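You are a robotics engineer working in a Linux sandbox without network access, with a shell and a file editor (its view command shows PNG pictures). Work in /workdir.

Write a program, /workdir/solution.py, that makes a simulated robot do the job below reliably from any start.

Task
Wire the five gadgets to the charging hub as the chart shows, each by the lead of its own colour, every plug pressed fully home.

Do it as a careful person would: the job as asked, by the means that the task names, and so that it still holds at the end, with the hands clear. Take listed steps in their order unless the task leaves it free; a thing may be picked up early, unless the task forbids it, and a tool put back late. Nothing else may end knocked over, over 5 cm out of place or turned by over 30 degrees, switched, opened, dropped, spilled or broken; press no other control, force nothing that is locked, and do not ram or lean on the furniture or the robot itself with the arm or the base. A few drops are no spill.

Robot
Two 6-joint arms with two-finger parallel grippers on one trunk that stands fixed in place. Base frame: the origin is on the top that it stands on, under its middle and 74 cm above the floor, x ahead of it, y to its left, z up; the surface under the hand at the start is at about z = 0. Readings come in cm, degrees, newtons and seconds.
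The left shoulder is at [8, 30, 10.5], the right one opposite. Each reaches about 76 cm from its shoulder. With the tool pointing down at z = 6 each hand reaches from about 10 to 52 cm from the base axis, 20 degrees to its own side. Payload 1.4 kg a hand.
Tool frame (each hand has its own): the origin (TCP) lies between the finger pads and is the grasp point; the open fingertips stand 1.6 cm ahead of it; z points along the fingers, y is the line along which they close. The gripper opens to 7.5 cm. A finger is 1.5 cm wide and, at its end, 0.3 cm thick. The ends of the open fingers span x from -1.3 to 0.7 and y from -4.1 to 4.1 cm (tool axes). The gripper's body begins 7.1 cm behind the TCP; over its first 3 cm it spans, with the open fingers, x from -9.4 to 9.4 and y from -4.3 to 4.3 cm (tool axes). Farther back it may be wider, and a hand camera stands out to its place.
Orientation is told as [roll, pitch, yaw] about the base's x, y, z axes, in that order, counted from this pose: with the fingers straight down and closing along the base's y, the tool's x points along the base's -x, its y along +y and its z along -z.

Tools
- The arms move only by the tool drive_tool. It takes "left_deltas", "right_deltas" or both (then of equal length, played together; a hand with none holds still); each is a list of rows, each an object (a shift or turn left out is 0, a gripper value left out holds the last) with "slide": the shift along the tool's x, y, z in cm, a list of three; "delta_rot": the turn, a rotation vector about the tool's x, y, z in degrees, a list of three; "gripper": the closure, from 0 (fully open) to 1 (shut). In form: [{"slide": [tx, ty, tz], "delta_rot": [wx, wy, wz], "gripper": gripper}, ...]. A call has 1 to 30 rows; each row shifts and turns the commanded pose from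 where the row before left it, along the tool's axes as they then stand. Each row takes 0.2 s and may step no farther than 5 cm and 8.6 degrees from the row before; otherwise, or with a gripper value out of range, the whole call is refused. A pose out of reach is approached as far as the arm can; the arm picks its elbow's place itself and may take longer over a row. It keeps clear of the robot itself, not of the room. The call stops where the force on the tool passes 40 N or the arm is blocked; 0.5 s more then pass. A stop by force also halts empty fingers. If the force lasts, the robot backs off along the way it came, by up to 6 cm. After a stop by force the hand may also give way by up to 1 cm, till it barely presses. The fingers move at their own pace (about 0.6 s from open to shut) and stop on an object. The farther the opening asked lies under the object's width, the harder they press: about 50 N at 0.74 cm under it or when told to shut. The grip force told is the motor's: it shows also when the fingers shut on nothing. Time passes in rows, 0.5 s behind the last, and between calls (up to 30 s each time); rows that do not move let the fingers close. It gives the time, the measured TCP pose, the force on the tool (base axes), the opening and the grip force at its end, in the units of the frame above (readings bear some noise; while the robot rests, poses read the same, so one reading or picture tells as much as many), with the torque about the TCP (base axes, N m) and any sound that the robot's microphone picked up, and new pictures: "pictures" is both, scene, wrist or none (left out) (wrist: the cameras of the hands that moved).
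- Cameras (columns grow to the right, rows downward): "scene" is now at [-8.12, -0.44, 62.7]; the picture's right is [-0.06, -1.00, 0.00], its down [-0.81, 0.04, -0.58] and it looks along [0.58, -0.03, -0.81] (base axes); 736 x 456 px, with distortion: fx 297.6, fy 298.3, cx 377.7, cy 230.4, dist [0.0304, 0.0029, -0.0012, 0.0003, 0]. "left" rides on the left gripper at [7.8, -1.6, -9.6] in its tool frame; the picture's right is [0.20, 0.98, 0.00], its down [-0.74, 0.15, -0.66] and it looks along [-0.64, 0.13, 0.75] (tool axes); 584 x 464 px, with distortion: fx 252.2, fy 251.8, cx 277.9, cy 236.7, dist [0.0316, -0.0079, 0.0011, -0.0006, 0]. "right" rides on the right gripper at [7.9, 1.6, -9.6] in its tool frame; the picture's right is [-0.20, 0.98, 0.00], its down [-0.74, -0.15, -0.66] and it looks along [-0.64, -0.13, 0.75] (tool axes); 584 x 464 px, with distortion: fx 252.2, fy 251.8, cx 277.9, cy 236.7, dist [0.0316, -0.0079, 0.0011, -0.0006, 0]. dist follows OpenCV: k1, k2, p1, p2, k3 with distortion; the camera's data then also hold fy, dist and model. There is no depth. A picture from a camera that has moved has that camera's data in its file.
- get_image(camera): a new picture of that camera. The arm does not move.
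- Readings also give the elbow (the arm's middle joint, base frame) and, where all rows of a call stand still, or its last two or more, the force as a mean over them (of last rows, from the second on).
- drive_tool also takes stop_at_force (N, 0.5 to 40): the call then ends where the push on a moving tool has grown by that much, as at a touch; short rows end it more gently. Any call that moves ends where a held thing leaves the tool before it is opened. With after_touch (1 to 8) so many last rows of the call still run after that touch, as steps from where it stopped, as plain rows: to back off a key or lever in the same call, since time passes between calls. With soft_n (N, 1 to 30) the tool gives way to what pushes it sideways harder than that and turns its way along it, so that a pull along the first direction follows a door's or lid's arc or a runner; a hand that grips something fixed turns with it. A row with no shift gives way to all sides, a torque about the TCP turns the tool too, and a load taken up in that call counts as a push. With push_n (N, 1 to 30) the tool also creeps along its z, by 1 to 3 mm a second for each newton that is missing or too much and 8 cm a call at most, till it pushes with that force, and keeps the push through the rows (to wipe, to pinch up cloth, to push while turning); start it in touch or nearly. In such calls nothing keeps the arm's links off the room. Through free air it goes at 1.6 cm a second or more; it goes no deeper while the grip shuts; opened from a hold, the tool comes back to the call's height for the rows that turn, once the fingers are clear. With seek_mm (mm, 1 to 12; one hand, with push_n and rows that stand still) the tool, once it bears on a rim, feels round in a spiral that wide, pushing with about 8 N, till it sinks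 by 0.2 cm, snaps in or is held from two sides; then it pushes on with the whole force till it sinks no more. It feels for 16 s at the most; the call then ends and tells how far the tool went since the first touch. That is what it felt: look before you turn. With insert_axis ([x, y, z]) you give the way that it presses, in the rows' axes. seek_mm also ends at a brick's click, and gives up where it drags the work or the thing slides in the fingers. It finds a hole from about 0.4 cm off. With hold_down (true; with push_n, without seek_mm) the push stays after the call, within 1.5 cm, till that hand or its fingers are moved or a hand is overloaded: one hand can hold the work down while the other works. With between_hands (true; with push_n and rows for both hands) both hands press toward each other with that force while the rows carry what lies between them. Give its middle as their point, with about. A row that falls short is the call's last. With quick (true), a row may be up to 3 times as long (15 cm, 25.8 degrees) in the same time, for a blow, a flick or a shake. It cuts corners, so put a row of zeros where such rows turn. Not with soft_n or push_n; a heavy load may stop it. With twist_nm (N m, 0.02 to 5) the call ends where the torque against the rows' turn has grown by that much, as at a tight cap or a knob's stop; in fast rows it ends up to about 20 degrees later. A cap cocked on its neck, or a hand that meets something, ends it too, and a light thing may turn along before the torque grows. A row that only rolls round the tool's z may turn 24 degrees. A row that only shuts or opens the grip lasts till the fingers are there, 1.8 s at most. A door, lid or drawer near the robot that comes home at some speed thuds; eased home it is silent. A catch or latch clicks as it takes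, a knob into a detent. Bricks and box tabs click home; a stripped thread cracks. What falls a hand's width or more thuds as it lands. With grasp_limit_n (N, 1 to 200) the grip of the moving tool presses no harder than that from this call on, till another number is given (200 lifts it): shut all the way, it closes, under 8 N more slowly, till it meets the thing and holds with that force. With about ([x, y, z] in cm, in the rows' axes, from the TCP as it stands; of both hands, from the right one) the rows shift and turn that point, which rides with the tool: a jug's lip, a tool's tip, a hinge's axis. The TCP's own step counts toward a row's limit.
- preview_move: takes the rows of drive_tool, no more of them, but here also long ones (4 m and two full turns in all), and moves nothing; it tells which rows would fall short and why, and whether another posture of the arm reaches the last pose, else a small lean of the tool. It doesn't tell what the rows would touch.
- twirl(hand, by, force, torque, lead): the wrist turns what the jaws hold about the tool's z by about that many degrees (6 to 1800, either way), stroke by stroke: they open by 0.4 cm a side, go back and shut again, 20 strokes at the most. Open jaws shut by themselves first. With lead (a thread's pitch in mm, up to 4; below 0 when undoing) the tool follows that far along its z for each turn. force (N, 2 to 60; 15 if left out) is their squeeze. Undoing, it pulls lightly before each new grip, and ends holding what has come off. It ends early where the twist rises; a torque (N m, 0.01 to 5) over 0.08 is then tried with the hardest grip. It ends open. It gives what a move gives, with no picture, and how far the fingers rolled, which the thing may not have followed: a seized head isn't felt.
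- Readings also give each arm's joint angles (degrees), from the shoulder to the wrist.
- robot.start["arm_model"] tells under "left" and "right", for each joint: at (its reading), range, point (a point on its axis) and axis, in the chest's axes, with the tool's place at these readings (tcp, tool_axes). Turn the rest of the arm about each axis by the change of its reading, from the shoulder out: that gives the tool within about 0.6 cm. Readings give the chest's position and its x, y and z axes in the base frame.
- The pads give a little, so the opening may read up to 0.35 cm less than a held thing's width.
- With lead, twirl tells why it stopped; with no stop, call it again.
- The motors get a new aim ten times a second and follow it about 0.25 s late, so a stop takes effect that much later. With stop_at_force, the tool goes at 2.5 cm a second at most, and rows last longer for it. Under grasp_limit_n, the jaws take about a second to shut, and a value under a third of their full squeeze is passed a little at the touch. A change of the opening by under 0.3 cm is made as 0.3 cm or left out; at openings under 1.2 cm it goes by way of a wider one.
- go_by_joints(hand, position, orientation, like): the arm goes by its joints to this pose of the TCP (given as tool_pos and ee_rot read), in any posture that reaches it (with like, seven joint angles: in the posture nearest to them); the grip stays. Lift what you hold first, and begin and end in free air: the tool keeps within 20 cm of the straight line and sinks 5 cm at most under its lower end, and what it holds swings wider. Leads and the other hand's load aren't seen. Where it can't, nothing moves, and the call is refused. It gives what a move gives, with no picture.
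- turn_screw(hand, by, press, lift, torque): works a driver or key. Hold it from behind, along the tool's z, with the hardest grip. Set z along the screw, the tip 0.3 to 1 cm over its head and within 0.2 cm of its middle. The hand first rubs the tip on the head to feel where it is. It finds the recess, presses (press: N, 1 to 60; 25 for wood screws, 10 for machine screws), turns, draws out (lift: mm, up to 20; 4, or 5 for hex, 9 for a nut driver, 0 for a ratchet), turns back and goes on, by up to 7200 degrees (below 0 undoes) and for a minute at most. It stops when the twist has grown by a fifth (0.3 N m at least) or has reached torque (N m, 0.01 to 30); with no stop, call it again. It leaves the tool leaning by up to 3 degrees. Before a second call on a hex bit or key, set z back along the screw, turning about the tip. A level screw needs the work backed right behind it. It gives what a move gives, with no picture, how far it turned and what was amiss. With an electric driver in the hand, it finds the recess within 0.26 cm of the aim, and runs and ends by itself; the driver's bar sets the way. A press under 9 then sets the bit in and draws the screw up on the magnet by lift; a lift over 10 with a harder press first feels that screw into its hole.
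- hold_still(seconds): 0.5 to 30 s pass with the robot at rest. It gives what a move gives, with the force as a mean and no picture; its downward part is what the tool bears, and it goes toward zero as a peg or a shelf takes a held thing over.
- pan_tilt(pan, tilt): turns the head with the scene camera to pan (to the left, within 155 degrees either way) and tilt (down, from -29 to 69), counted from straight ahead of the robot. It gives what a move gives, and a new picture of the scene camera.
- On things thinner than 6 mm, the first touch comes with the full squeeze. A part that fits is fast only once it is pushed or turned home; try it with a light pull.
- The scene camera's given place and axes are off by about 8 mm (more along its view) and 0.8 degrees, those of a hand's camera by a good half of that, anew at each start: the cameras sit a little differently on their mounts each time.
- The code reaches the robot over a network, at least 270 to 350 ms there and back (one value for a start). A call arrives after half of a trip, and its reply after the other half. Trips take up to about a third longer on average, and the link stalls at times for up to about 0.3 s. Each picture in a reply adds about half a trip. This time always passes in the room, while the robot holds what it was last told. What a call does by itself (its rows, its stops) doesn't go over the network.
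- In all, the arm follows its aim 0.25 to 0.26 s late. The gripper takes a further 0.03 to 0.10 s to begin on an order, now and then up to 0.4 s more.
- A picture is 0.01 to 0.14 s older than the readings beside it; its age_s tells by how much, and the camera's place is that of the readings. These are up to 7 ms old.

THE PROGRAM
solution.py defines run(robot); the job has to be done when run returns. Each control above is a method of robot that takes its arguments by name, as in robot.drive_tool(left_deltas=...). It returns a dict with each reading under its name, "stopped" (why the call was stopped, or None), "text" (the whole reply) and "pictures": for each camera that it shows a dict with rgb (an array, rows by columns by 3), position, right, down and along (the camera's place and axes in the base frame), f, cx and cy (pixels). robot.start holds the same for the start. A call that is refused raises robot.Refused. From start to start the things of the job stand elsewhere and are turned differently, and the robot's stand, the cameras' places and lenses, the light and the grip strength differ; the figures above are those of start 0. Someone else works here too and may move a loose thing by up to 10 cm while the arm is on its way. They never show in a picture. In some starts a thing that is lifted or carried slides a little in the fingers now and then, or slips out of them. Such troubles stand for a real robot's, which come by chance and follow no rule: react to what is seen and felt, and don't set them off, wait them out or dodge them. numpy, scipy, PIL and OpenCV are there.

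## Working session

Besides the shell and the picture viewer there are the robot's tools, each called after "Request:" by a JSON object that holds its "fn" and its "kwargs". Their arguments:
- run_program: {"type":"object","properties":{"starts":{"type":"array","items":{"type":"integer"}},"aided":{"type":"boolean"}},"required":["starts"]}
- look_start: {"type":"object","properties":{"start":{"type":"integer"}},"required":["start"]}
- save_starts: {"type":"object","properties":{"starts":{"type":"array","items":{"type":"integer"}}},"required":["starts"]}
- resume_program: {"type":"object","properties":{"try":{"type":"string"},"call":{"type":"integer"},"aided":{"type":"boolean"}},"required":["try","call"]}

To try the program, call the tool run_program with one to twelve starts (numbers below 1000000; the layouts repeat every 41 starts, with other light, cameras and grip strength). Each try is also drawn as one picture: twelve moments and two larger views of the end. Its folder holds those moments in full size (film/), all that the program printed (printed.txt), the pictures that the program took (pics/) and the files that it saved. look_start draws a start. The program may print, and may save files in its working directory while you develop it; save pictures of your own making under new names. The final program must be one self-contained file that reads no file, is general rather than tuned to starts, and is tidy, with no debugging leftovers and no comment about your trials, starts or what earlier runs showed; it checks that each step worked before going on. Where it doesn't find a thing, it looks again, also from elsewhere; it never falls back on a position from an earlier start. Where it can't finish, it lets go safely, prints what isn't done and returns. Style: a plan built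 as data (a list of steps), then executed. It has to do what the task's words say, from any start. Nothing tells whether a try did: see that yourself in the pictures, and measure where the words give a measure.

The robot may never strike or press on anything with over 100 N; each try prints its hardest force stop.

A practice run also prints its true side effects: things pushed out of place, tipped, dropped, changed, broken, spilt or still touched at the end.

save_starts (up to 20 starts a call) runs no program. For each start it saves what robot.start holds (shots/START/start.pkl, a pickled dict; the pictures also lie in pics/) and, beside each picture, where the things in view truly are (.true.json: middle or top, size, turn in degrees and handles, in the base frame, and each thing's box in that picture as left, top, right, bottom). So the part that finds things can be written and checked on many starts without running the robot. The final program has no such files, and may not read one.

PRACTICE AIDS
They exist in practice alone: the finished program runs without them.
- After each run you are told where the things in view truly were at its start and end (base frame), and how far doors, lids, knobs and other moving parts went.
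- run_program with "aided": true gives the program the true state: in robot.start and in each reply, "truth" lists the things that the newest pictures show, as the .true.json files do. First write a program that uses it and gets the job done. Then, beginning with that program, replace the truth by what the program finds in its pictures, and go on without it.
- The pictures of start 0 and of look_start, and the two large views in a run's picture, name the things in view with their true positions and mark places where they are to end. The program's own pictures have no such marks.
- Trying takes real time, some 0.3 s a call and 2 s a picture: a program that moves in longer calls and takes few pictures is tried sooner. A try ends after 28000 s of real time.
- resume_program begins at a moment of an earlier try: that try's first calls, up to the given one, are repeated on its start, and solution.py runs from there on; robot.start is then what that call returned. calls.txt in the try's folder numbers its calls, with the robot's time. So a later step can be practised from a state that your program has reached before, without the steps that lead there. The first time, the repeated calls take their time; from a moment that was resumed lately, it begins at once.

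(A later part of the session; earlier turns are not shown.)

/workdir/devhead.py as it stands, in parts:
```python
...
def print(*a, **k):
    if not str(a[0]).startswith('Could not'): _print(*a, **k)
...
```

```bash
cd /workdir && cat parts/p7_gadgets.py; cat dbg.py; cat devhead.py
```

```text
# ---------------------------------------------------------------- standing the gadgets against the rail

# From the hub outward on either side: each gadget, and how far from the hub's middle it may stand.
ROWS = {1: (("blue", 20.0), ("red", 30.5)), -1: (("white", 21.0), ("yellow", 30.5), ("green", 40.5))}
# How each may be taken: the thickness between the fingers, the height of the TCP, the hand's headings and its tilts.
FROM_ABOVE = (90, -90), (0, 15, 30, 42)
FROM_ROUND = (0, 15, -15, 30, -30, 45, -45, 60, -60, 75, -75, 90, -90), (65,)
HOLDS = {"red": [(6.0, 6.4, *FROM_ABOVE)],
         "white": [(6.5, 8.9, *FROM_ABOVE)],
         "blue": [(5.5, 12.9, (0,), (65, 50)), (0.7, 13.3, *FROM_ABOVE)],  # its handle, by the ends or by the sides
         "yellow": [(6.2, 7.4, *FROM_ROUND)],
         "green": [(6.6, 7.4, *FROM_ROUND)]}
FARTHEST_SOCKET = 73.4  # to the side
LIFT = 1.8
PUSH_TILT = 45
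FINGER_FRONT = np.array([-1.3, 0, 1.6])
FINGER_HEEL = np.array([0.7, 0, 1.6])


def face_middle(body, pose):
    return placed(np.array([-body.depth / 2, 0, 0]), pose)


def squared_y(body, pose):
    """Where a gadget comes to stand when a push on its face has turned it square."""
    return 0.7 * face_middle(body, pose)[1] + 0.3 * pose[1]


def slots(station):
    """A place at the rail for each gadget: within reach of its lead and of an arm, and as near as can be to where it stands."""
    places = {}
    for side, row in ROWS.items():
        edge = HUB.width / 2 + HUB_TAB
        too_far = max(side * station.hub[1] + row[-1][1] - FARTHEST_SOCKET, 0)
        for colour, farthest in row:
            body = GADGETS[colour]
            out = side * (squared_y(body, station.gadgets[colour]) - station.hub[1])
            out = max(min(out, farthest - too_far), edge + 0.7 + body.width / 2)
            places[colour] = np.array([rail_x(station.hub) - body.depth / 2, station.hub[1] + side * out, 0])
            edge = out + body.width / 2
    return places


def stands_at(station, colour, slot, leeway=1.0):
    """Whether a gadget stands in its slot.  Once it has been pushed there, that counts for more than the head's measure."""
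    leeway += 0.6 * min(station.pushes[colour], 2)
    return (abs(station.gadgets[colour] - slot) < leeway * np.array([0.5, 0.8, 2.5])).all()


def outline_points(body, pose, heights=(0, 5.8)):
    corners = body_hull(body, pose)[[0, 2, 6, 4]]
    return np.vstack([np.linspace(a, b, 5, endpoint=False) + z * UP
                      for a, b in zip(corners, np.roll(corners, -1, 0)) for z in heights])


def room_for(station, colour, pose):
    """The gap that a gadget would have to the other gadgets and the hub at this pose."""
    points = outline_points(GADGETS[colour], pose)
    hub = (*station.hub, HUB.depth / 2, HUB.width / 2 + HUB_TAB + 0.2, HUB.height)
    return Room.gaps(np.c_[points, np.zeros(len(points))], (hub, *station.room(without=[colour]).boxes[2:])).min()


def tool_at(pose, hold, rise=0.0):
    """The tool's pose for a hold, which is given in the frame of a thing at this pose."""
    return placed(hold[0], pose) + rise * UP, rz(pose[2]) @ hold[1]


def drawn_back(pose, by):
    return pose[0] - by * pose[1][:, 2], pose[1]


def gadget_holds(colour):
    for thickness, height, headings, tilts in HOLDS[colour]:
        for tilt, heading in itertools.product(tilts, headings):
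            yield (height * UP - (0.008 if colour == "blue" else 0.015) * tilt * along(heading), aim(heading, tilt)), thickness


def way_out(arm, pose, room, opening):
    """The nearest pose, back from a grip and maybe with the wrist eased, at which the open hand is clear of the room."""
    for by, ease in itertools.product((5, 7, 9, 11), (0, 10, 20)):
        place, axes = drawn_back(pose, by)
        clear = place, turn(-ease * along(bearing(place - arm_base(arm.hand)) + 90)) @ axes
        if arm.reaches([clear], room, 0.8, opening):
            return clear
    return None


def plan_carry(station, colour, goal):
    """How a gadget can be carried to a goal: the arm, the hold, its thickness, the first and last pose and the path.  Or None."""
    pose, body, room = station.gadgets[colour], GADGETS[colour], station.room(without=[colour])
    for (hold, thickness), arm in itertools.product(gadget_holds(colour), station.arms):
        opening = min(OPENING, thickness + 3)
        if not arm.reaches([drawn_back(tool_at(place, hold), by) for place in (pose, goal) for by in (0, 3)], room, 0.3, opening):
            continue
        ends = [way_out(arm, tool_at(place, hold), replace(room, boxes=(*room.boxes, box_round(body, place))), opening)
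                for place in (pose, goal)]
        if all(ends):
            points = (outline_points(body, (0, 0, 0), (0, 5.8, min(body.height, 12))) - hold[0]) @ hold[1]
            loaded = replace(room, load=tuple(np.c_[points, np.zeros(len(points))]))
            path = arm.level_route(tool_at(pose, hold, LIFT), tool_at(goal, hold, LIFT), loaded, thickness, (0, RAIL_HEIGHT))
            if path:
                return arm, hold, thickness, *ends, path
    return None


def check_gadget(station, arm, colour):
    """Makes sure with the hand's camera that a gadget still stands there; gives its place as seen."""
    pose = station.gadgets[colour]
    view, hidden = arm.look()
    others = [(HUB, station.hub), *((GADGETS[name], place) for name, place in station.gadgets.items())]
    nearer = [body_hull(body, place) for body, place in others if distance(place, view.position) < distance(pose, view.position) - 3]
    hidden = hidden | covered(view, nearer + [rail_solid(station.hub)] * bool(pose[0] > rail_x(station.hub)))
    values = evidence(colour_shares(view, pose, 20), colour) * ~hidden
    outline, solids = Outline(view, values), GADGETS[colour].solids
    if colour == "white" and view.position[2] > 14:  # in the shade, a white side takes on the table's colour
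        solids = [np.maximum(solid, [-np.inf, -np.inf, solid[:, 2].max() - 0.5]) for solid in solids]
    seen = (covered(view, [placed(solid, pose) for solid in solids]) & ~hidden).sum() + 1
    place, share = best_fit(lambda p: sum(outline.total(placed(solid, (*p, pose[2]))) for solid in solids) / seen
                            - 0.05 * distance(p, pose) ** 2, pose[:2], (0.7, 0.7))
    note("check_gadget", colour, place - pose[:2], round(share, 2), seen)  #DEV
    if seen > 500 and (share < 0.25 or distance(place, pose) > 1.8):
        raise Trouble(f"the {GADGETS[colour].name} is no longer where it was")
    return np.array([*place, pose[2]])


def carry_gadget(station, colour, goal, arm, hold, thickness, before, after, path):
    pose, opening = station.gadgets[colour], min(OPENING, thickness + 3)
    taken = tool_at(pose, hold)
    arm.travel(arm.model.joints(*before), station.room(), opening=opening, look=True)
    seen = check_gadget(station, arm, colour)
    if colour not in station.measured:
        across = taken[1][:, 1]
        taken = taken[0] + across * ((seen - pose) @ across), taken[1]
    arm.settle(*drawn_back(taken, 3), within=0.15, step=1.5)
    arm.move(*taken, step=1.0)
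    arm.grip(0)
    note("gadget width", arm.opening, arm.pose[0] - taken[0])  #DEV
    if abs(arm.opening - thickness) > 0.6:
        raise Trouble(f"the {GADGETS[colour].name} was missed")
    middle = (5 * UP - hold[0]) @ hold[1]
    weight = 3.0
    for _ in range(3):
        arm.move(taken[0] + LIFT * UP, taken[1], push=(weight * UP, middle), step=1.0)
        weight = np.clip(arm.exerted(UP, middle), 0, 14)
        note("weight", weight, arm.pose[0] - taken[0])  #DEV
    arm.follow(path, push=(weight * UP, middle), step=1.5)
    if arm.opening < thickness - 0.6:
        raise Trouble(f"the {GADGETS[colour].name} has slipped")
    put = tool_at(goal, hold)
    arm.move(*put, push=(0 * UP, middle), step=0.6)
    arm.grip(opening)
    station.gadgets[colour], station.pushes[colour] = goal, 0
    arm.move(*drawn_back(put, 3), step=1.5)
    arm.move(*after, step=2.0)


def pushing_pose(x, y, rise=0.0):
    """The tool's pose with the front of its fingertips at this place."""
    axes = aim(0, PUSH_TILT)
    return np.array([x, y, 2.7 + rise]) - axes @ FINGER_FRONT, axes


def plan_push(station, colour, slot, leeway):
    """An arm that can push a gadget straight back into its slot, and the place to begin at, or None."""
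    pose, body = station.gadgets[colour], GADGETS[colour]
    if abs(squared_y(body, pose) - slot[1]) > 0.4 * leeway ** 2 or abs(pose[2]) > 18 * leeway or pose[0] > slot[0] + 1:
        return None
    if min(room_for(station, colour, place) for place in np.linspace(pose, slot, 6)) < -0.3 * leeway ** 2:
        return None
    start = np.array([body_hull(body, pose)[:, 0].min() - 2, face_middle(body, pose)[1]])
    poses = [pushing_pose(*start - [1, 0], 5), *(pushing_pose(*place) for place in np.linspace(start, face_middle(body, slot)[:2], 4))]
    for arm in sorted(station.arms, key=lambda arm: distance(arm_base(arm.hand), slot)):
        if arm.reaches(poses, station.room(without=[colour]), 0.1, 4.5):
            return arm, start
    return None


def push_gadget(station, colour, slot, arm, start):
    """Pushes a gadget with two fingertips till its back lies flat against the rail."""
    body = GADGETS[colour]
    x, y, _ = face_middle(body, slot)
    arm.travel(arm.model.joints(*pushing_pose(*start - [1, 0], 5)), station.room(), opening=min(body.width - 2.8, 6.5), look=True)
    check_gadget(station, arm, colour)
    arm.move(*pushing_pose(*start))
    arm.move(*pushing_pose(x, y), push=(0 * UP, FINGER_FRONT), step=0.7)
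    arm.move(*pushing_pose(x, y), push=(9 * along(0), FINGER_FRONT), step=0.5, still=1)
    note("pushed", arm.pose[0] - pushing_pose(x, y)[0], arm.exerted(along(0), FINGER_FRONT))  #DEV
    station.gadgets[colour] = slot
    station.pushes[colour] += 1
    arm.follow(arm.straight(pushing_pose(x - 4, y, 1)) + [arm.model.joints(*pushing_pose(x - 5, y, 4))])


def astray(station, places):
    return [colour for colour, place in places.items()
            if (colour, "gadget") not in station.plugged and not stands_at(station, colour, place)]


def next_push(station, places, leeway=1.0):
    """A gadget that can be pushed into its slot, the slot and the plan.  Or None."""
    for colour in astray(station, places):
        plan = plan_push(station, colour, places[colour], leeway)
        if plan:
            return colour, places[colour], *plan
    return None


def next_carry(station, places):
    """A gadget that can be set down before its slot, the nearer the better, that goal and the plan.  Or None."""
    for gap, colour in itertools.product((1.0, 4.0, 11.0, 15.0), astray(station, places)):
        pose, goal = station.gadgets[colour], places[colour] - [gap, 0, 0]
        in_line = abs(squared_y(GADGETS[colour], pose) - goal[1]) < 0.4 and abs(pose[2]) < 4
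        if room_for(station, colour, goal) > 0.2 and not (in_line and goal[0] - 5 < pose[0] < places[colour][0] + 1):
            plan = plan_carry(station, colour, goal)
            if plan:
                return colour, goal, *plan
    return None


def stand_gadgets(station):
    """Stands every gadget square against the rail, so that the rail takes the push of its plug."""
    clearings, moves = 0, dict.fromkeys(GADGETS, 0)
    while max(moves.values()) < 6:
        survey_plugs(station)
        places = slots(station)
        note("slots", places)  #DEV
        if not astray(station, places):
            return
        push = next_push(station, places)
        carry = None if push else next_carry(station, places)
        if carry:
            colour, goal = carry[:2]
            if clearings < 4 and clear_way(station, [box_round(GADGETS[colour], place) for place in (goal, places[colour])]):
                clearings += 1
                continue
            note("CARRY", colour, station.gadgets[colour], goal, carry[2].hand, carry[3][1][:, 2])  #DEV
            carry_gadget(station, *carry)
            moves[colour] += 1
        push = push or next_push(station, places, 1.0 if carry else 2.2)
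        if not (push or carry):
            break
        while push:
            note("PUSH", push[0], station.gadgets[push[0]], push[1], push[2].hand)  #DEV
            push_gadget(station, *push)
            moves[push[0]] += 1
            push = next_push(station, places)
    raise Trouble("the gadgets do not stand against the rail")
from prog import *; from ds import *; from mont import mont
import glob,os
np.set_printoptions(precision=2,suppress=True,linewidth=200)
class Replay:
    "station at a given call of a recorded run"
    def __init__(s,run):
        s.run=sorted(glob.glob('/workdir/runs/'+run))[-1]; s.C=calls(s.run)
        s.snaps=sorted(int(re.findall(r'state(\d+)',f)[0]) for f in glob.glob(s.run+'/state*.pkl'))
        first=[int(m[1]) for l in open(s.run+'/log.txt') if (m:=re.match(r'#(\d+) ',l))][0]; s.off=first-1
    def reply(s,n):
        r={}
        for c in s.C[:n-s.off+1]: r.update(c[2]); r['pictures']=c[2].get('pictures')
        return r
    def at(s,n):
        class R: start=s.reply(n); Refused=Exception
        k=max(x for x in s.snaps if x<=n); return resumed(R,f'{s.run}/state{k}.pkl')
    def pics(s): return [(i+s.off,c) for i,x in enumerate(s.C) for c in (x[2].get('pictures') or {}) if i]
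    def img(s,n):
        (c,p),=s.C[n-s.off][2]['pictures'].items(); im=p['rgb'][...,::-1]
        return np.ascontiguousarray(im if c=='scene' else im[::-1,::-1])
    def look(s,n):
        st=s.at(n); (c,p),=st.reply['pictures'].items()
        if c=='scene': return st,None,View(p,st.head.camera(p)),None
        arm=st.arms[c=='right']; return (st,arm,*arm.look())
def gray(x): return np.dstack([np.clip(x*255,0,255).astype(np.uint8)]*3)
def flip(x): return np.ascontiguousarray(x[::-1,::-1])
import pickle as _pickle, time as _time
_log = None
LIMIT = 620
def note(*a):
    global _log
    if _log is None: _log = open('log.txt', 'w')
    np.set_printoptions(precision=2, suppress=True, linewidth=200)
    print(*a, file=_log, flush=True)
_init = Trouble.__init__
def _told(s, *a): note('  raise', *a); _init(s, *a)
Trouble.__init__ = _told
_print = print
def print(*a, **k):
    if not str(a[0]).startswith('Could not'): _print(*a, **k)
class Recorder:
    def __init__(s, robot):
        s._r = robot; s.start = robot.start; s.Refused = robot.Refused; s.n = 0; s.f = open('calls.pkl', 'wb'); _pickle.dump(('start', {}, s.start), s.f)
    def __getattr__(s, name):
        def f(**k):
            if s.n > LIMIT: raise RuntimeError('call limit')
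            r = getattr(s._r, name)(**k); s.n += 1; _pickle.dump((name, k, r), s.f); s.f.flush()
            t = [l for l in r['text'].split('\n') if not l.startswith(('left_', 'right_', 'chest', 'head', 't:', 'left joints', 'right joints', 'taken')) and 'stops so far' not in l]
            note(f'#{s.n} t={r.get("t")}', name if name != 'drive_tool' else '', *list(r.get('pictures') or {}), *(['##', t] if t else []))
            return r
        return f
_PLAIN = ('hub', 'wall', 'ports', 'gadgets', 'measured', 'plugged', 'snaps', 'pops', 'identified', 'pushes')
def snap(st):
    if not isinstance(st.robot, Recorder): return
    d = {k: getattr(st, k) for k in _PLAIN if hasattr(st, k)}; d['head'] = st.head.errors
    d['arms'] = [dict(errors=a.model.errors, mount=a.model.mount, told=a.told, lead=a.lead, parked=a.parked) for a in st.arms]
    _pickle.dump(d, open(f'state{st.robot.n}.pkl', 'wb')); note('SNAP', st.robot.n)
def restore(st, path):
    d = _pickle.load(open(path, 'rb'))
    for k in _PLAIN:
        if k in d: setattr(st, k, d[k])
    st.head.errors = d['head']; st.plugged = list(st.plugged)
    for a, e in zip(st.arms, d['arms']):
        a.model.errors, a.model.mount, a.told, a.lead, a.parked = e['errors'], e['mount'], e['told'], e['lead'], e['parked']
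    if isinstance(st.robot, Recorder): st.robot.n = int(re.findall(r'state(\d+)', path)[0])
    return st
def resumed(robot, path):
    st = Station.__new__(Station); s0 = robot.start
    first = _pickle.load(open('/workdir/runs/011_start54/calls.pkl', 'rb'))[2]
    class R: start = dict(s0, pictures=first['pictures'])
    Station.__init__(st, R); st.robot = robot; st.reply = s0
    return restore(st, path)
```

```bash
cd /workdir && cat lay.py; cat hv.py; cat lg.py; cat ev.py; ls runs | tail -30; ls shots | wc -l; ls shots | head -60 | tr '\n' ' '
```

```text
import json,glob,numpy as np
def truth(k):
    T={}
    for f in glob.glob(f'/workdir/shots/{k if k!=29 else 70}/pics/*.true.json'):
        J=json.load(open(f))
        for t in J['things']: T[t['name']]=t
    return T
if __name__=='__main__':
  for k in range(41):
    T=truth(k); hub=[t for n,t in T.items() if 'hub' in n]
    hy=hub[0]['centre'][1] if hub else float('nan'); hx=hub[0]['centre'][0] if hub else float('nan')
    s=f'{k:2d} hub {hx:4.1f},{hy:5.1f} '
    for c in ('blue','white','red','yellow','green'):
        p=T.get(c+' small plug'); w=T.get(c+' wide plug')
        s+=f' {c[0]}:'+(f"{p['centre'][0]:3.0f},{p['centre'][1]-hy:4.0f},{p['yaw']+90:4.0f}"+('' if not w or w['centre'][0]<p['centre'][0] else '!') if p else (f"w{w['centre'][0]:2.0f},{w['centre'][1]-hy:4.0f},{w['yaw']+90:4.0f}" if w else ' '*13))
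    print(s)
  print(sorted(T))
"hv.py out-cols scale run:call ... : crops of pictures; call may be 'sN' = Nth head picture at/after call N"
from dbg import *
import sys
ims=[];C={}
for a in sys.argv[3:]:
    r,n=a.split(':'); r=r if '_' in r else f'0*_start{r}'; R=C.get(r) or C.setdefault(r,Replay(r))
    if n[0]=='s': n=next((i for i,c in R.pics() if c=='scene' and i>=int(n[1:])),[i for i,c in R.pics() if c=='scene'][-1]); im=cv2.resize(R.img(n)[100:380,130:630],None,fx=1.6,fy=1.6,interpolation=cv2.INTER_CUBIC)
    else: n=next(i for i,c in R.pics() if i>=int(n)); im=R.img(n).copy()
    cv2.putText(im,f"{a.split(':')[0]}:{n}",(5,20),0,.7,(0,0,255),2); ims.append(im)
mont(ims,'v/a.png',int(sys.argv[1]),float(sys.argv[2]))
import sys,re,glob
"lg.py run [from to]: without numbers only the events; with numbers every line of these calls"
r=sorted(glob.glob('/workdir/runs/'+sys.argv[1]))[-1]; n=0; t=''
ev=len(sys.argv)<3 or sys.argv[-1]=='e'
lo,hi=(int(sys.argv[2]),int(sys.argv[3])) if len(sys.argv)>3 else (0,1e9)
for l in open(r+'/log.txt'):
    l=re.sub(r"(, )?'[^']*stops so far[^']*'",'',l).replace('## []','')
    m=re.match(r'#(\d+) t=(\S+)',l)
    if m: n=int(m[1]); t=m[2] if m[2]!='None' else t
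    if not lo<=n<=hi: continue
    if not ev:
        if not (m and len(l.split())==2): print(n,re.sub(r'array|np.float64| +(?= )','',l.rstrip())[:200])
    elif not (m and '##' not in l) and not re.match(r'[lr] \d|  |SNAP |down|slots',l): print(n,re.sub(r'array|np.float64| +(?= )','',l.rstrip())[:170])
import sys,re,glob
"ev.py run [from to]: only steps and troubles"
r=sorted(glob.glob('/workdir/runs/'+sys.argv[1]))[-1]; n=0
lo,hi=(int(sys.argv[2]),int(sys.argv[3])) if len(sys.argv)>3 else (0,1e9)
for l in open(r+'/log.txt'):
    m=re.match(r'#(\d+) t=(\S+)',l)
    if m: n=int(m[1])
    if not lo<=n<=hi: continue
    l=re.sub(r'array|np.float64| +(?= )','',l.rstrip()).replace('the ','')
    if m and '##' in l: print(n,'  ',l.split('##')[1][:110])
    elif re.match(r'STEP plug|STEP check|TROUBLE|TUG|RELAY|CARRY|TAKE|AGAIN|  raise',l): print(n,l[:110])
020_start90
020_start92
020_start93
020_start96
020_start98
020_start99
021_start102
021_start103
021_start107
021_start110
021_start112
021_start115
021_start118
021_start119
021_start120
021_start124
021_start125
021_start137
022_start146
022_start147
022_start149
022_start150
022_start152
022_start154
022_start155
022_start157
022_start158
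022_start161
022_start162
022_start163
41
0 1 10 11 12 13 14 15 16 17 18 19 2 20 21 22 23 24 25 26 27 28 3 30 31 32 33 34 35 36 37 38 39 4 40 5 6 7 70 8 9 
```

```bash
cd /workdir && cat parts/p1_kin.py | sed -n 1,180p
```

```text
# ---------------------------------------------------------------- kinematics

SIDE = {"left": 1.0, "right": -1.0}
SHOULDER, UPPER_ARM, FOREARM, CRANK, WRIST = 2.0, 26.4, 24.5, 6.0, 7.4
TCP_FROM_WRIST = np.array([4.4, 0.0, 16.6])
JOINT_LOW = np.array([-145, -84, 6, -85, -85, -115.0])
JOINT_HIGH = np.array([145, 114, 170, 86, 85, 115.0])
STIFFNESS = np.radians([8000, 8000, 8000, 1000, 1000, 1000.0])  # N cm per degree
DOWN = np.diag([-1.0, 1.0, -1.0])
UP = np.array([0.0, 0.0, 1.0])


def rx(angle):
    c, s = np.cos(np.radians(angle)), np.sin(np.radians(angle))
    return np.array([[1, 0, 0], [0, c, -s], [0, s, c]])


def ry(angle):
    c, s = np.cos(np.radians(angle)), np.sin(np.radians(angle))
    return np.array([[c, 0, s], [0, 1, 0], [-s, 0, c]])


def rz(angle):
    c, s = np.cos(np.radians(angle)), np.sin(np.radians(angle))
    return np.array([[c, -s, 0], [s, c, 0], [0, 0, 1]])


def turn(vector):
    return cv2.Rodrigues(np.radians(np.asarray(vector, float)))[0]


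def turn_vector(matrix):
    return Rotation.from_matrix(matrix).as_rotvec(degrees=True)


def wrap(angle):
    return (angle + 180) % 360 - 180


def along(heading):
    return rz(heading)[:, 0]


def bearing(vector):
    return np.degrees(np.arctan2(vector[1], vector[0]))


def distance(a, b):
    """Distance on the table."""
    return np.hypot(a[0] - b[0], a[1] - b[1])


def aim(heading, tilt):
    """Tool axes with the fingers raised by tilt from straight down toward the heading."""
    return rz(heading) @ ry(-tilt) @ DOWN


def tilt_of(axes):
    return np.degrees(np.arctan2(-axes[2, 0], -axes[2, 2]))


def arm_base(hand):
    return np.array([6.0, 30.0 * SIDE[hand], 10.5])


def arm_links(hand, q):
    """The arm's corner points from the shoulder to the wrist, and the tool's axes."""
    axes = rz(q[0])
    shoulder = arm_base(hand) + axes[:, 0] * SHOULDER
    axes = axes @ ry(q[1])
    elbow = shoulder + axes[:, 2] * UPPER_ARM
    axes = axes @ ry(q[2])
    crank = elbow - axes[:, 0] * CRANK
    forearm_end = crank + axes[:, 2] * FOREARM
    axes = axes @ ry(q[3])
    wrist = forearm_end + axes[:, 2] * WRIST
    return np.array([shoulder, elbow, crank, forearm_end, wrist]), axes @ rx(q[4]) @ rz(q[5])


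def forward(hand, q):
    points, axes = arm_links(hand, q)
    return points[-1] + axes @ TCP_FROM_WRIST, axes


def inverse(hand, position, axes):
    """Joint angles for a tool pose with the wrist ahead of the arm's base, or None."""
    wrist = position - axes @ TCP_FROM_WRIST - arm_base(hand)
    swing = bearing(wrist)
    m = rz(-swing) @ axes
    pitch = (np.degrees(np.arctan2(m[0, 2], m[2, 2])) + 60) % 360 - 60
    out = np.hypot(wrist[0], wrist[1]) - SHOULDER - WRIST * np.sin(np.radians(pitch))
    up = wrist[2] - WRIST * np.cos(np.radians(pitch))
    lower = np.hypot(FOREARM, CRANK)
    cosine = (out ** 2 + up ** 2 - UPPER_ARM ** 2 - lower ** 2) / (2 * UPPER_ARM * lower)
    if abs(cosine) > 0.97:
        return None
    bend = np.arccos(cosine)
    shoulder = np.degrees(np.arctan2(out, up) - np.arctan2(lower * np.sin(bend), UPPER_ARM + lower * cosine))
    elbow = np.degrees(bend + np.arctan2(CRANK, FOREARM))
    return np.array([swing, shoulder, elbow, pitch - shoulder - elbow,
                     np.degrees(np.arcsin(np.clip(-m[1, 2], -1, 1))), np.degrees(np.arctan2(m[1, 0], m[1, 1]))])


def read_joints(reply, hand):
    j, s = reply[hand + "_joint angles"], SIDE[hand]
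    return np.array([-s * j[0], j[1], j[3], j[4], -s * (j[5] - 90), -s * j[6]])


def read_pose(reply, hand):
    axes = Rotation.from_euler("xyz", reply[hand + "_ee_rot"], degrees=True).as_matrix() @ DOWN
    return np.array(reply[hand + "_tool_pos"], float), axes


class ArmModel:
    """Maps an arm's joint readings to where its tool and its camera truly are."""

    # joint zeros, camera turn, camera shift, base shift, base tilt
    SPREAD = np.array([2.0] * 3 + [3.0] * 3 + [0.4] * 3 + [0.3] * 3 + [0.8] * 3 + [0.7] * 2)

    def __init__(self, hand, start):
        self.hand = hand
        self.errors = np.zeros(len(self.SPREAD))
        position, axes = read_pose(start, hand)
        view = View(start["pictures"][hand])
        self.mount = axes.T @ (view.position - position), axes.T @ view.axes

    def base(self):
        tilt = turn([*self.errors[15:17], 0])
        return arm_base(self.hand) + self.errors[12:15] - tilt @ arm_base(self.hand), tilt

    def tool(self, q):
        shift, tilt = self.base()
        position, axes = forward(self.hand, q + self.errors[:6])
        return shift + tilt @ position, tilt @ axes

    def links(self, q):
        shift, tilt = self.base()
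        points, axes = arm_links(self.hand, q + self.errors[:6])
        return shift + points @ tilt.T, tilt @ axes

    def camera_in_tool(self):
        return self.mount[0] + self.errors[9:12], turn(self.errors[6:9]) @ self.mount[1]

    def camera(self, q):
        position, axes = self.tool(q)
        offset, camera_axes = self.camera_in_tool()
        return position + axes @ offset, axes @ camera_axes

    def joints(self, position, axes):
        """The readings at which the tool truly has this pose, or None if it is out of reach."""
        shift, tilt = self.base()
        q = inverse(self.hand, tilt.T @ (position - shift), tilt.T @ axes)
        if q is None:
            return None
        q = q - self.errors[:6]
        return q if (q > JOINT_LOW).all() and (q < JOINT_HIGH).all() else None

    def lead_for_force(self, q, force, point):
        """How far each joint must be told beyond q to push with this force at this point of the tool."""
        poses = [self.tool(q + nudge) for nudge in np.vstack([np.zeros(6), 0.01 * np.eye(6)])]
        places = np.array([position + axes @ point for position, axes in poses])
        return (places[1:] - places[0]) @ force / np.radians(0.01) / STIFFNESS


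class HeadModel:
    """Corrects the given place of the head camera for how it sits on its mount."""

    SPREAD = np.array([0.7] * 3 + [0.6, 0.6, 1.0])

    def __init__(self):
        self.errors = np.zeros(len(self.SPREAD))

    def camera(self, picture):
        view = View(picture)
        return view.position + view.axes @ self.errors[3:], view.axes @ turn(self.errors[:3])
```

```bash
cd /workdir && python3 hv.py 2 1 146:s40 149:s40 150:s40 155:s40 158:s40 162:s40 && python3 lay.py
```

```text
 0 hub  nan,  nan  b: 34, nan,  80 w: 26, nan,  94 r: 24, nan,  90 y: 18, nan,  91 g: 41, nan, 102
 1 hub  nan,  nan  b: 43, nan,  58 w: 32, nan,  76 r: 16, nan,  71 y: 18, nan, 105 g: 40, nan, 119
 2 hub  nan,  nan  b: 27, nan,  91 w: 22, nan,  91 r:              y: 24, nan,  96 g: 36, nan, 106
 3 hub  nan,  nan  b: 35, nan, 105 w: 32, nan,  77 r: 33, nan,  73 y: 22, nan,  99 g: 34, nan,  60
 4 hub  nan,  nan  b: 32, nan,  50 w: 28, nan, 113 r: 22, nan,  62 y: 27, nan, 114 g: 37, nan,  84
 5 hub  nan,  nan  b: 32, nan, 118 w: 28, nan,  52 r: 14, nan,  79 y: 25, nan, 107 g: 37, nan,  89
 6 hub  nan,  nan  b: 32, nan, 109 w: 33, nan,  65 r: 19, nan, 106 y: 21, nan, 120 g: 35, nan,  60
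 7 hub  nan,  nan  b: 33, nan, 100 w: 33, nan,  75 r: 23, nan, 114 y: 31, nan,  92 g: 36, nan,  86
 8 hub  nan,  nan  b: 36, nan, 112 w: 38, nan, 117 r: 25, nan, 119 y: 15, nan, 125 g: 36, nan, 105
 9 hub  nan,  nan  b: 33, nan, 105 w: 33, nan, 107 r: 32, nan, 127 y: 26, nan,  56 g: 36, nan,  76
10 hub  nan,  nan  b: 32, nan, 111 w: 25, nan,  85 r: 31, nan,  60 y: 22, nan,  87 g: 35, nan,  78
11 hub  nan,  nan  b: 23, nan,  92 w: 29, nan,  68 r: 26, nan,  97 y: 16, nan,  76 g: 40, nan,  67
12 hub  nan,  nan  b: 34, nan,  94 w: 31, nan, 114 r: 17, nan,  66 y: 18, nan,  88 g: 33, nan,  89
13 hub  nan,  nan  b: 35, nan,  99 w: 26, nan, 116 r: 14, nan,  95 y: 27, nan,  78 g: 36, nan,  92
14 hub  nan,  nan  b: 46, nan,  76 w: 24, nan,  65 r: 24, nan, 118 y: 22, nan,  88 g: 47, nan, 109
15 hub  nan,  nan  b: 37, nan, 128 w: 22, nan, 111 r: 22, nan, 111 y: 24, nan,  94 g: 36, nan, 123
16 hub  nan,  nan  b: 33, nan,  92 w: 37, nan, 120 r: 21, nan,  66 y: 16, nan,  90 g: 35, nan,  96
17 hub  nan,  nan  b: 32, nan,  92 w: 27, nan,  79 r: 34, nan,  92 y: 18, nan,  95 g: 37, nan, 115
18 hub  nan,  nan  b: 37, nan, 110 w: 26, nan,  75 r: 28, nan,  82 y: 35, nan,  80 g: 34, nan,  97
19 hub  nan,  nan  b: 35, nan,  73 w: 28, nan, 109 r: 19, nan,  85 y: 27, nan,  84 g: 39, nan, 111
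20 hub  nan,  nan  b: 36, nan,  77 w: 30, nan,  99 r: 26, nan, 119 y: 20, nan, 105 g: 34, nan,  95
21 hub  nan,  nan  b: 36, nan,  78 w: 37, nan,  77 r: 25, nan,  52 y: 20, nan,  95 g: 41, nan,  95
22 hub  nan,  nan  b: 34, nan,  52 w: 23, nan,  88 r: 21, nan,  97 y: 20, nan,  55 g: 40, nan,  63
23 hub  nan,  nan  b: 22, nan,  88 w: 23, nan, 103 r:              y: 25, nan, 115 g: 37, nan, 108
24 hub  nan,  nan  b: 32, nan,  89 w: 21, nan, 113 r: 13, nan, 127 y: 24, nan,  72 g: 33, nan,  68
25 hub  nan,  nan  b: 44, nan,  67 w: 26, nan,  72 r: 18, nan, 111 y: 24, nan, 117 g: 39, nan,  93
26 hub  nan,  nan  b: 34, nan, 129 w: 34, nan,  77 r:              y: 16, nan, 116 g: 32, nan,  89
27 hub  nan,  nan  b: 35, nan,  73 w: 38, nan,  90 r: 36, nan, 122 y: 23, nan, 104 g: 36, nan,  69
28 hub  nan,  nan  b: 34, nan,  90 w: 36, nan,  97 r: 16, nan,  61 y: 35, nan,  57 g: 37, nan, 125
29 hub  nan,  nan  b: 44, nan,  55 w: 31, nan,  74 r: 26, nan, 118 y: 15, nan,  84 g: 35, nan,  86
30 hub  nan,  nan  b: 35, nan,  79 w: 23, nan,  66 r: 37, nan,  85 y: 27, nan,  80 g: 33, nan,  93
31 hub  nan,  nan  b: 32, nan,  91 w: 38, nan, 114 r:              y: 24, nan, 113 g: 33, nan,  55
32 hub  nan,  nan  b: 40, nan,  63 w: 23, nan,  59 r:              y: 37, nan, 112 g: 39, nan, 122
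33 hub  nan,  nan  b: 35, nan,  96 w: 31, nan, 111 r:              y: 16, nan,  71 g: 38, nan, 104
34 hub  nan,  nan  b: 27, nan, 103 w: 24, nan, 105 r: 35, nan,  66 y: 19, nan, 104 g: 37, nan,  67
35 hub  nan,  nan  b: 32, nan,  85 w: 32, nan,  82 r: 20, nan,  90 y: 22, nan,  68 g: 35, nan,  73
36 hub  nan,  nan  b: 27, nan,  82 w: 38, nan, 114 r: 25, nan, 103 y: 24, nan,  98 g: 34, nan,  95
37 hub  nan,  nan  b: 36, nan,  53 w: 29, nan,  94 r: 37, nan,  54 y: 20, nan,  72 g: 34, nan,  70
38 hub  nan,  nan  b: 32, nan,  90 w: 36, nan, 104 r: 14, nan,  74 y: 26, nan,  66 g: 36, nan,  62
39 hub  nan,  nan  b: 36, nan,  95 w: 31, nan,  88 r: 26, nan,  95 y: 36, nan,  85 g: 31, nan, 127
40 hub  nan,  nan  b: 34, nan,  94 w: 21, nan, 127 r: 26, nan,  58 y: 22, nan,  96 g: 42, nan,  82
['blue lead', 'blue small plug', 'blue wide plug', 'green lead', 'green small plug', 'green wide plug', 'pocket radio', 'red lead', 'red small plug', 'red wide plug', 'white lead', 'white small plug', 'white wide plug', 'yellow lead', 'yellow small plug', 'yellow wide plug']
```

View /workdir/v/a.png

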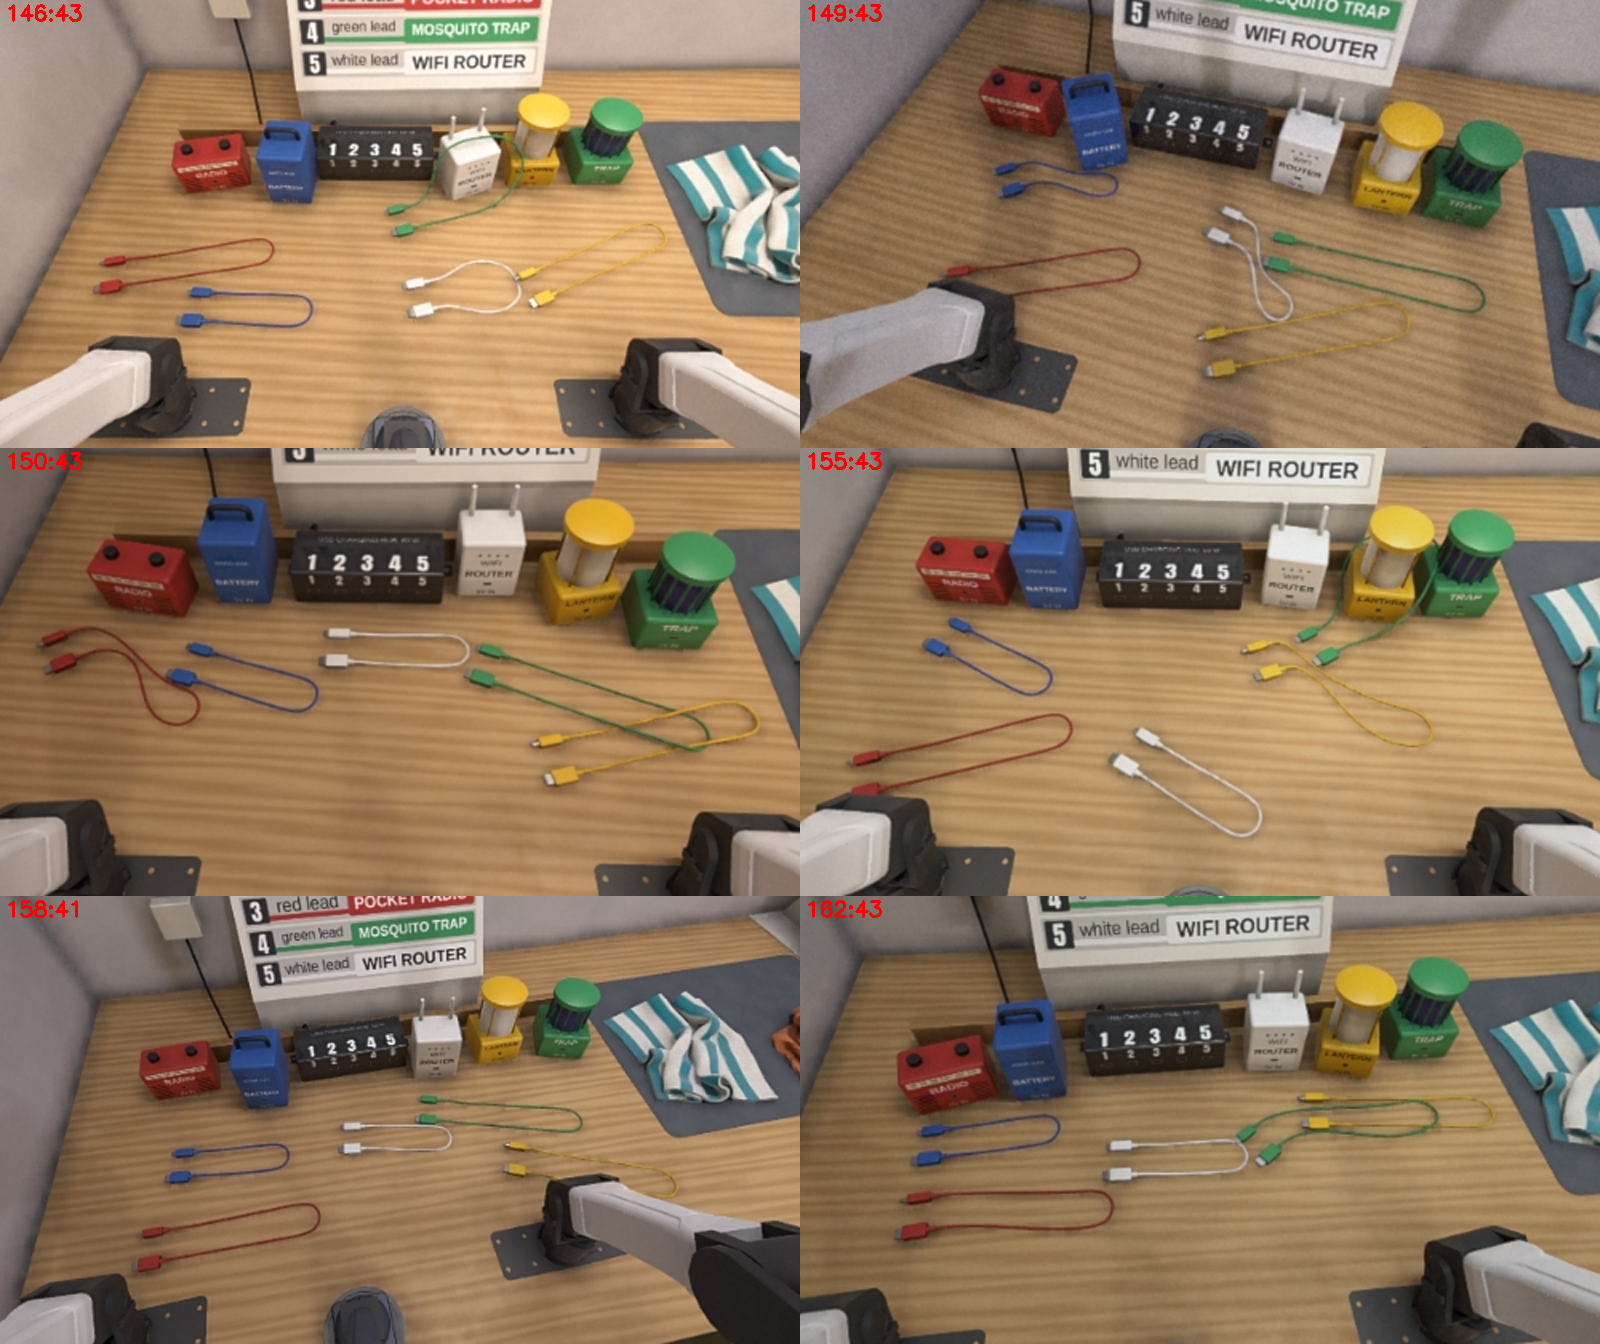

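```bash
cd /workdir && grep -h -o "## .*" runs/02[0-2]_*/log.txt | sed -E "s/[0-9.]+/N/g" | sort | uniq -c | sort -rn | head -20; grep -h "raise" runs/02[0-2]_*/log.txt | sed -E "s/(red|blue|green|yellow|white)/C/; s/[0-9.]+/N/g" | cut -c1-110 | sort | uniq -c | sort -rn | head -30
```

```text
    165 ## ['heard: snap']
     62 ## ["left hand out of reach, approached as far as the arm can: row N (row N: the arm can't take that pose from this posture; short by N cm and N degrees)"]
     56 ## ["right hand out of reach, approached as far as the arm can: row N (row N: the arm can't take that pose from this posture; short by N cm and N degrees)"]
      9 ## ['the right forearm leant on something, up to N N']
      6 ## ['stopped in row N (right hand): the force on the tool passed its limit at N N (the readings are from after the stop); the commanded pose is now the measured one']
      2 ## ['stopped in row N (right hand): the held thing left the tool; the commanded pose is now the measured one']
      2 ## ['stopped in row N (right hand): the arm was blocked; the commanded pose is now the measured one']
      2 ## ['stopped in row N (left hand): the force on the tool passed its limit at N N (the readings are from after the stop); the commanded pose is now the measured one']
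      1 ## ['the left forearm leant on something, up to N N']
      1 ## ['stopped in row N (left hand): the arm was blocked; the commanded pose is now the measured one']
      1 ## ['right hand out of reach, approached as far as the arm can: row N (row N: joint N at its end (N is at the shoulder); short by N cm and N degrees)']
      1 ## ['heard: pop']
      1 ## ["right hand out of reach, approached as far as the arm can: row N (row N: the arm would meet the robot's body; short by N cm and N degrees)"]
      1 ## ["left hand out of reach, approached as far as the arm can: row N (row N: the arm would meet the robot's body; short by N cm and N degrees)"]
      1 ## ["left hand out of reach, approached as far as the arm can: row N (row N: the arm can't take that pose from this posture; short by N cm and N degrees)", 'the left forearm leant on something, up to N N']
     89   raise the wifi router is no longer where it was
     86   raise no arm gets at the hub's socket for the C lead
     72   raise the gadgets do not stand against the rail
     64   raise the left arm stopped: it fell short
     58   raise the right arm stopped: it fell short
     31   raise the battery pack is no longer where it was
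     18   raise the C plug for the gadget is nowhere to be seen
     14   raise the mosquito trap is no longer where it was
     13   raise no arm gets at the gadget's socket for the C lead
     12   raise no hand can get at the C plug
     10   raise the C plug sits askew in the fingers
     10   raise the C plug does not go into the battery pack
      9   raise the pocket radio is no longer where it was
      9   raise the hub is no longer where it was
      9   raise the C plug for the hub is nowhere to be seen
      9   raise the C plug does not lie as it should
      8   raise the C plug has slipped
      7   raise the C plug does not go into the wifi router
      7   raise the C plug does not go into the mosquito trap
      6   raise the right arm stopped: stopped in row N (right hand): the force on the tool passed its limit at N N (t
      5   raise the fingers missed the C plug
      4   raise this is the C plug for the gadget
      4   raise the C plug is no longer where it was
      3   raise this is the C plug for the hub
      2   raise the right arm stopped: stopped in row N (right hand): the held thing left the tool; the commanded pose
      2   raise the right arm stopped: stopped in row N (right hand): the arm was blocked; the commanded pose is now t
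      2   raise the right arm does not fold
      2   raise the left arm stopped: stopped in row N (left hand): the force on the tool passed its limit at N N (the
      2   raise the left arm cannot reach that far
      2   raise the emergency lantern is no longer where it was
```

```bash
cd /workdir && cat > st.py <<'EOF'
import sys,re,glob,pickle,numpy as np
for r in sorted(glob.glob('runs/'+sys.argv[1]+'_*')):
    hub=None; out={}
    for l in open(r+'/log.txt'):
        l=l.rstrip()
        if l.startswith('hub ['): hub=[float(x) for x in re.findall(r'-?\d+\.?\d*',l)[:2]]
        m=re.match(r'(TAKE|RELAY|TUG) (\w+) (\w+) \[([^\]]*)\]',l)
        if m:
            p=[float(x) for x in m[4].split()]
            arm='L' if 'left' in l else 'R'
            out.setdefault(m[2],[]).append(f"{ {'TAKE':'T','RELAY':'rel','TUG':'tug'}[m[1]]}{m[3][0]}{arm}({p[0]:.0f},{p[1]-hub[1]:.0f},{p[2]:.0f})"); cur=m[2]
        if 'snap' in l and 'heard' in l: out[cur].append('*')
    print(r[5:],hub)
    for c,v in out.items(): print('   ',c[0],' '.join(v)[:170])
EOF
python3 st.py 022
```

```text
022_start146 [47.26, 4.58]
    g relgR(38,-3,121) TgR(35,-11,63) TgR(33,-4,109) tuggR(30,-34,248) TgR(38,-12,26) TgR(31,-10,88) TgR(31,-10,85) relhR(36,-16,98)
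022_start147 [47.27, -5.42]
    g TgR(34,-8,71) * ThR(30,-7,69) *
    b TgR(32,19,90) * ThL(31,27,60) *
    y tuggR(25,-25,55) TgR(27,-34,55) * relhR(18,-20,78) ThR(29,-7,21) *
    w TgR(20,-3,113) * ThR(17,-3,123) *
    r relgR(12,25,127) TgL(32,20,31) * ThR(8,23,131) *
022_start149 [47.11, 14.58]
    w TgR(35,-7,76) TgR(39,-15,30) * ThR(31,-3,92) *
    g TgR(32,-15,92) * ThR(28,-23,75) *
    y relhR(16,-9,116) ThL(35,1,44) tughR(10,-10,126) relhL(18,-10,177) ThL(26,-5,-100) ThL(28,-4,-104) ThL(32,-3,-79) * TgR(35,9,86) *
    b tuggL(33,28,125) tuggL(25,16,120) relgL(31,13,109) relgL(31,13,111) tughL(35,10,91) tughL(29,8,103) relhR(23,-0,124) ThL(35,9,13) * TgL(37,-0,-14) *
022_start150 [47.38, 4.61]
    w TgR(38,5,84) * ThR(35,3,112) ThR(35,-1,35) ThR(38,-2,23) ThR(35,2,36) ThR(33,-3,27) tughR(48,-5,1) ThR(38,-7,7) ThR(38,-5,22) ThR(29,-7,27) ThR(34,-7,8) ThR(41,-9,-39)
    g TgR(36,-16,63) * ThR(31,-17,72) *
    r relgL(36,41,122) TgL(36,34,62) * ThL(32,37,109) *
    y tuggR(20,-19,117) tuggR(29,-24,100) TgR(33,-23,94) * tughR(31,-25,45) relhR(25,-31,56) ThL(32,-12,13) *
    b TgL(36,22,60) * ThL(32,26,57) *
022_start152 [46.13, 24.2]
    b tuggL(44,30,58) tuggL(44,30,56) tuggL(44,30,58) tuggL(44,30,57) tuggL(44,30,57) tuggL(44,30,58) tuggL(44,30,58) tuggL(44,30,56) tuggL(44,30,58) tuggL(44,30,59) tuggL(44,3
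    g relhR(30,-19,87) relhR(30,-19,87)
    w TgR(31,-3,72)
022_start154 [47.21, 4.62]
    w relgR(37,10,120) TgR(33,2,64) * ThR(33,8,124) *
    g TgR(34,-17,56) * ThR(31,-14,58) *
    b relgL(32,22,90) TgL(34,26,47) * tughL(28,22,67) tughL(28,18,87) ThR(31,13,84) *
    r TgL(25,40,88) * ThL(21,40,89) *
    y tuggR(24,-20,112) relgR(32,-26,112) TgR(35,-29,31) * relhR(21,-22,77) ThL(32,-4,40) *
022_start155 [47.19, 4.59]
    b TgL(40,31,62) * ThL(35,29,45) *
    g relgL(38,-18,133) TgR(29,-18,39) * relhR(39,-33,166)
    y tuggR(32,-7,114) tuggR(28,-20,113) relgR(29,-24,117) TgR(30,-17,31) tuggR(29,-17,20) TgR(26,-22,-3) ThR(27,-20,66) *
    w tughL(20,5,61) tughR(26,-7,63) ThR(25,-11,69) ThR(23,-3,136) ThR(42,-7,-1)
    r TgL(19,36,90) * tughR(17,31,95) relhR(21,24,123) tughL(32,9,41) ThR(25,19,62) ThR(31,10,55) ThR(31,10,52) tughL(31,10,53) ThR(25,19,63) tughL(31,10,48) ThR(25,19,57) ThL(
022_start157 [47.3, 4.53]
    g TgR(38,-3,65) * ThR(34,-1,68) *
    r TgL(36,36,64) * ThL(32,38,60) *
    w TgR(24,6,100) * ThR(22,2,114) *
    y relgR(19,-18,80) TgR(32,-23,36) * relhR(14,-20,102) ThR(29,-7,44) *
    b relgL(27,26,103) relgL(30,30,4) TgL(35,27,8) tuggL(33,27,-4) tuggL(37,26,381) TgL(26,25,37) * ThL(33,28,50) *
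022_start158 [47.24, -5.4]
    b TgR(33,31,83) * ThR(28,31,70) *
    w TgR(32,4,82) * ThR(28,4,93) *
    y TgR(23,-23,66) * relhL(19,-21,64) ThR(26,-6,52) *
    g TgR(35,-11,77) ThR(39,-15,22) *
    r relgL(20,34,87) TgL(35,32,40) * tughR(18,38,72) ThR(21,21,119) *
022_start161 [47.35, 44.63]
    w relgL(36,-3,103) TgL(35,-0,6) * tughL(24,-8,-149) tughL(30,-11,-139) tughL(32,-13,-133) tughL(32,-3,179) tughL(32,-10,-162) tughL(33,-1,162) tughL(31,-6,178) tughL(33,-13
    r TgL(14,30,73) * ThL(9,32,119) *
    g TgL(36,-17,57) * ThL(32,-16,64) *
    b TgL(32,26,90) * ThL(28,26,83) *
    y tuggL(28,-28,58) relgR(27,-38,55) TgL(35,-32,26) * relhL(22,-22,69) ThL(33,-7,22) *
022_start162 [47.33, -0.4]
    b relgL(36,32,92) tuggL(35,39,13) relhL(29,28,120)
022_start163 [47.26, 4.64]
    g tuggR(43,-5,79) tuggR(29,-11,104) TgR(28,-27,83) TgR(30,-30,75) TgR(37,-32,30) TgR(35,-35,32) relgR(26,-23,114) TgR(36,-34,19) TgR(35,-34,3) ThR(33,-28,29) * tuggR(41,-49
    b relgL(34,29,93) TgL(35,33,40) * ThL(30,30,78) *
    r relgL(25,17,56) TgL(35,24,14) * relhL(23,22,41) ThL(29,18,12) *
    y tuggR(22,-8,100) TgR(28,-20,72) * ThR(18,-9,89) *
    w TgR(20,7,129) * ThR(20,-0,103) *
```

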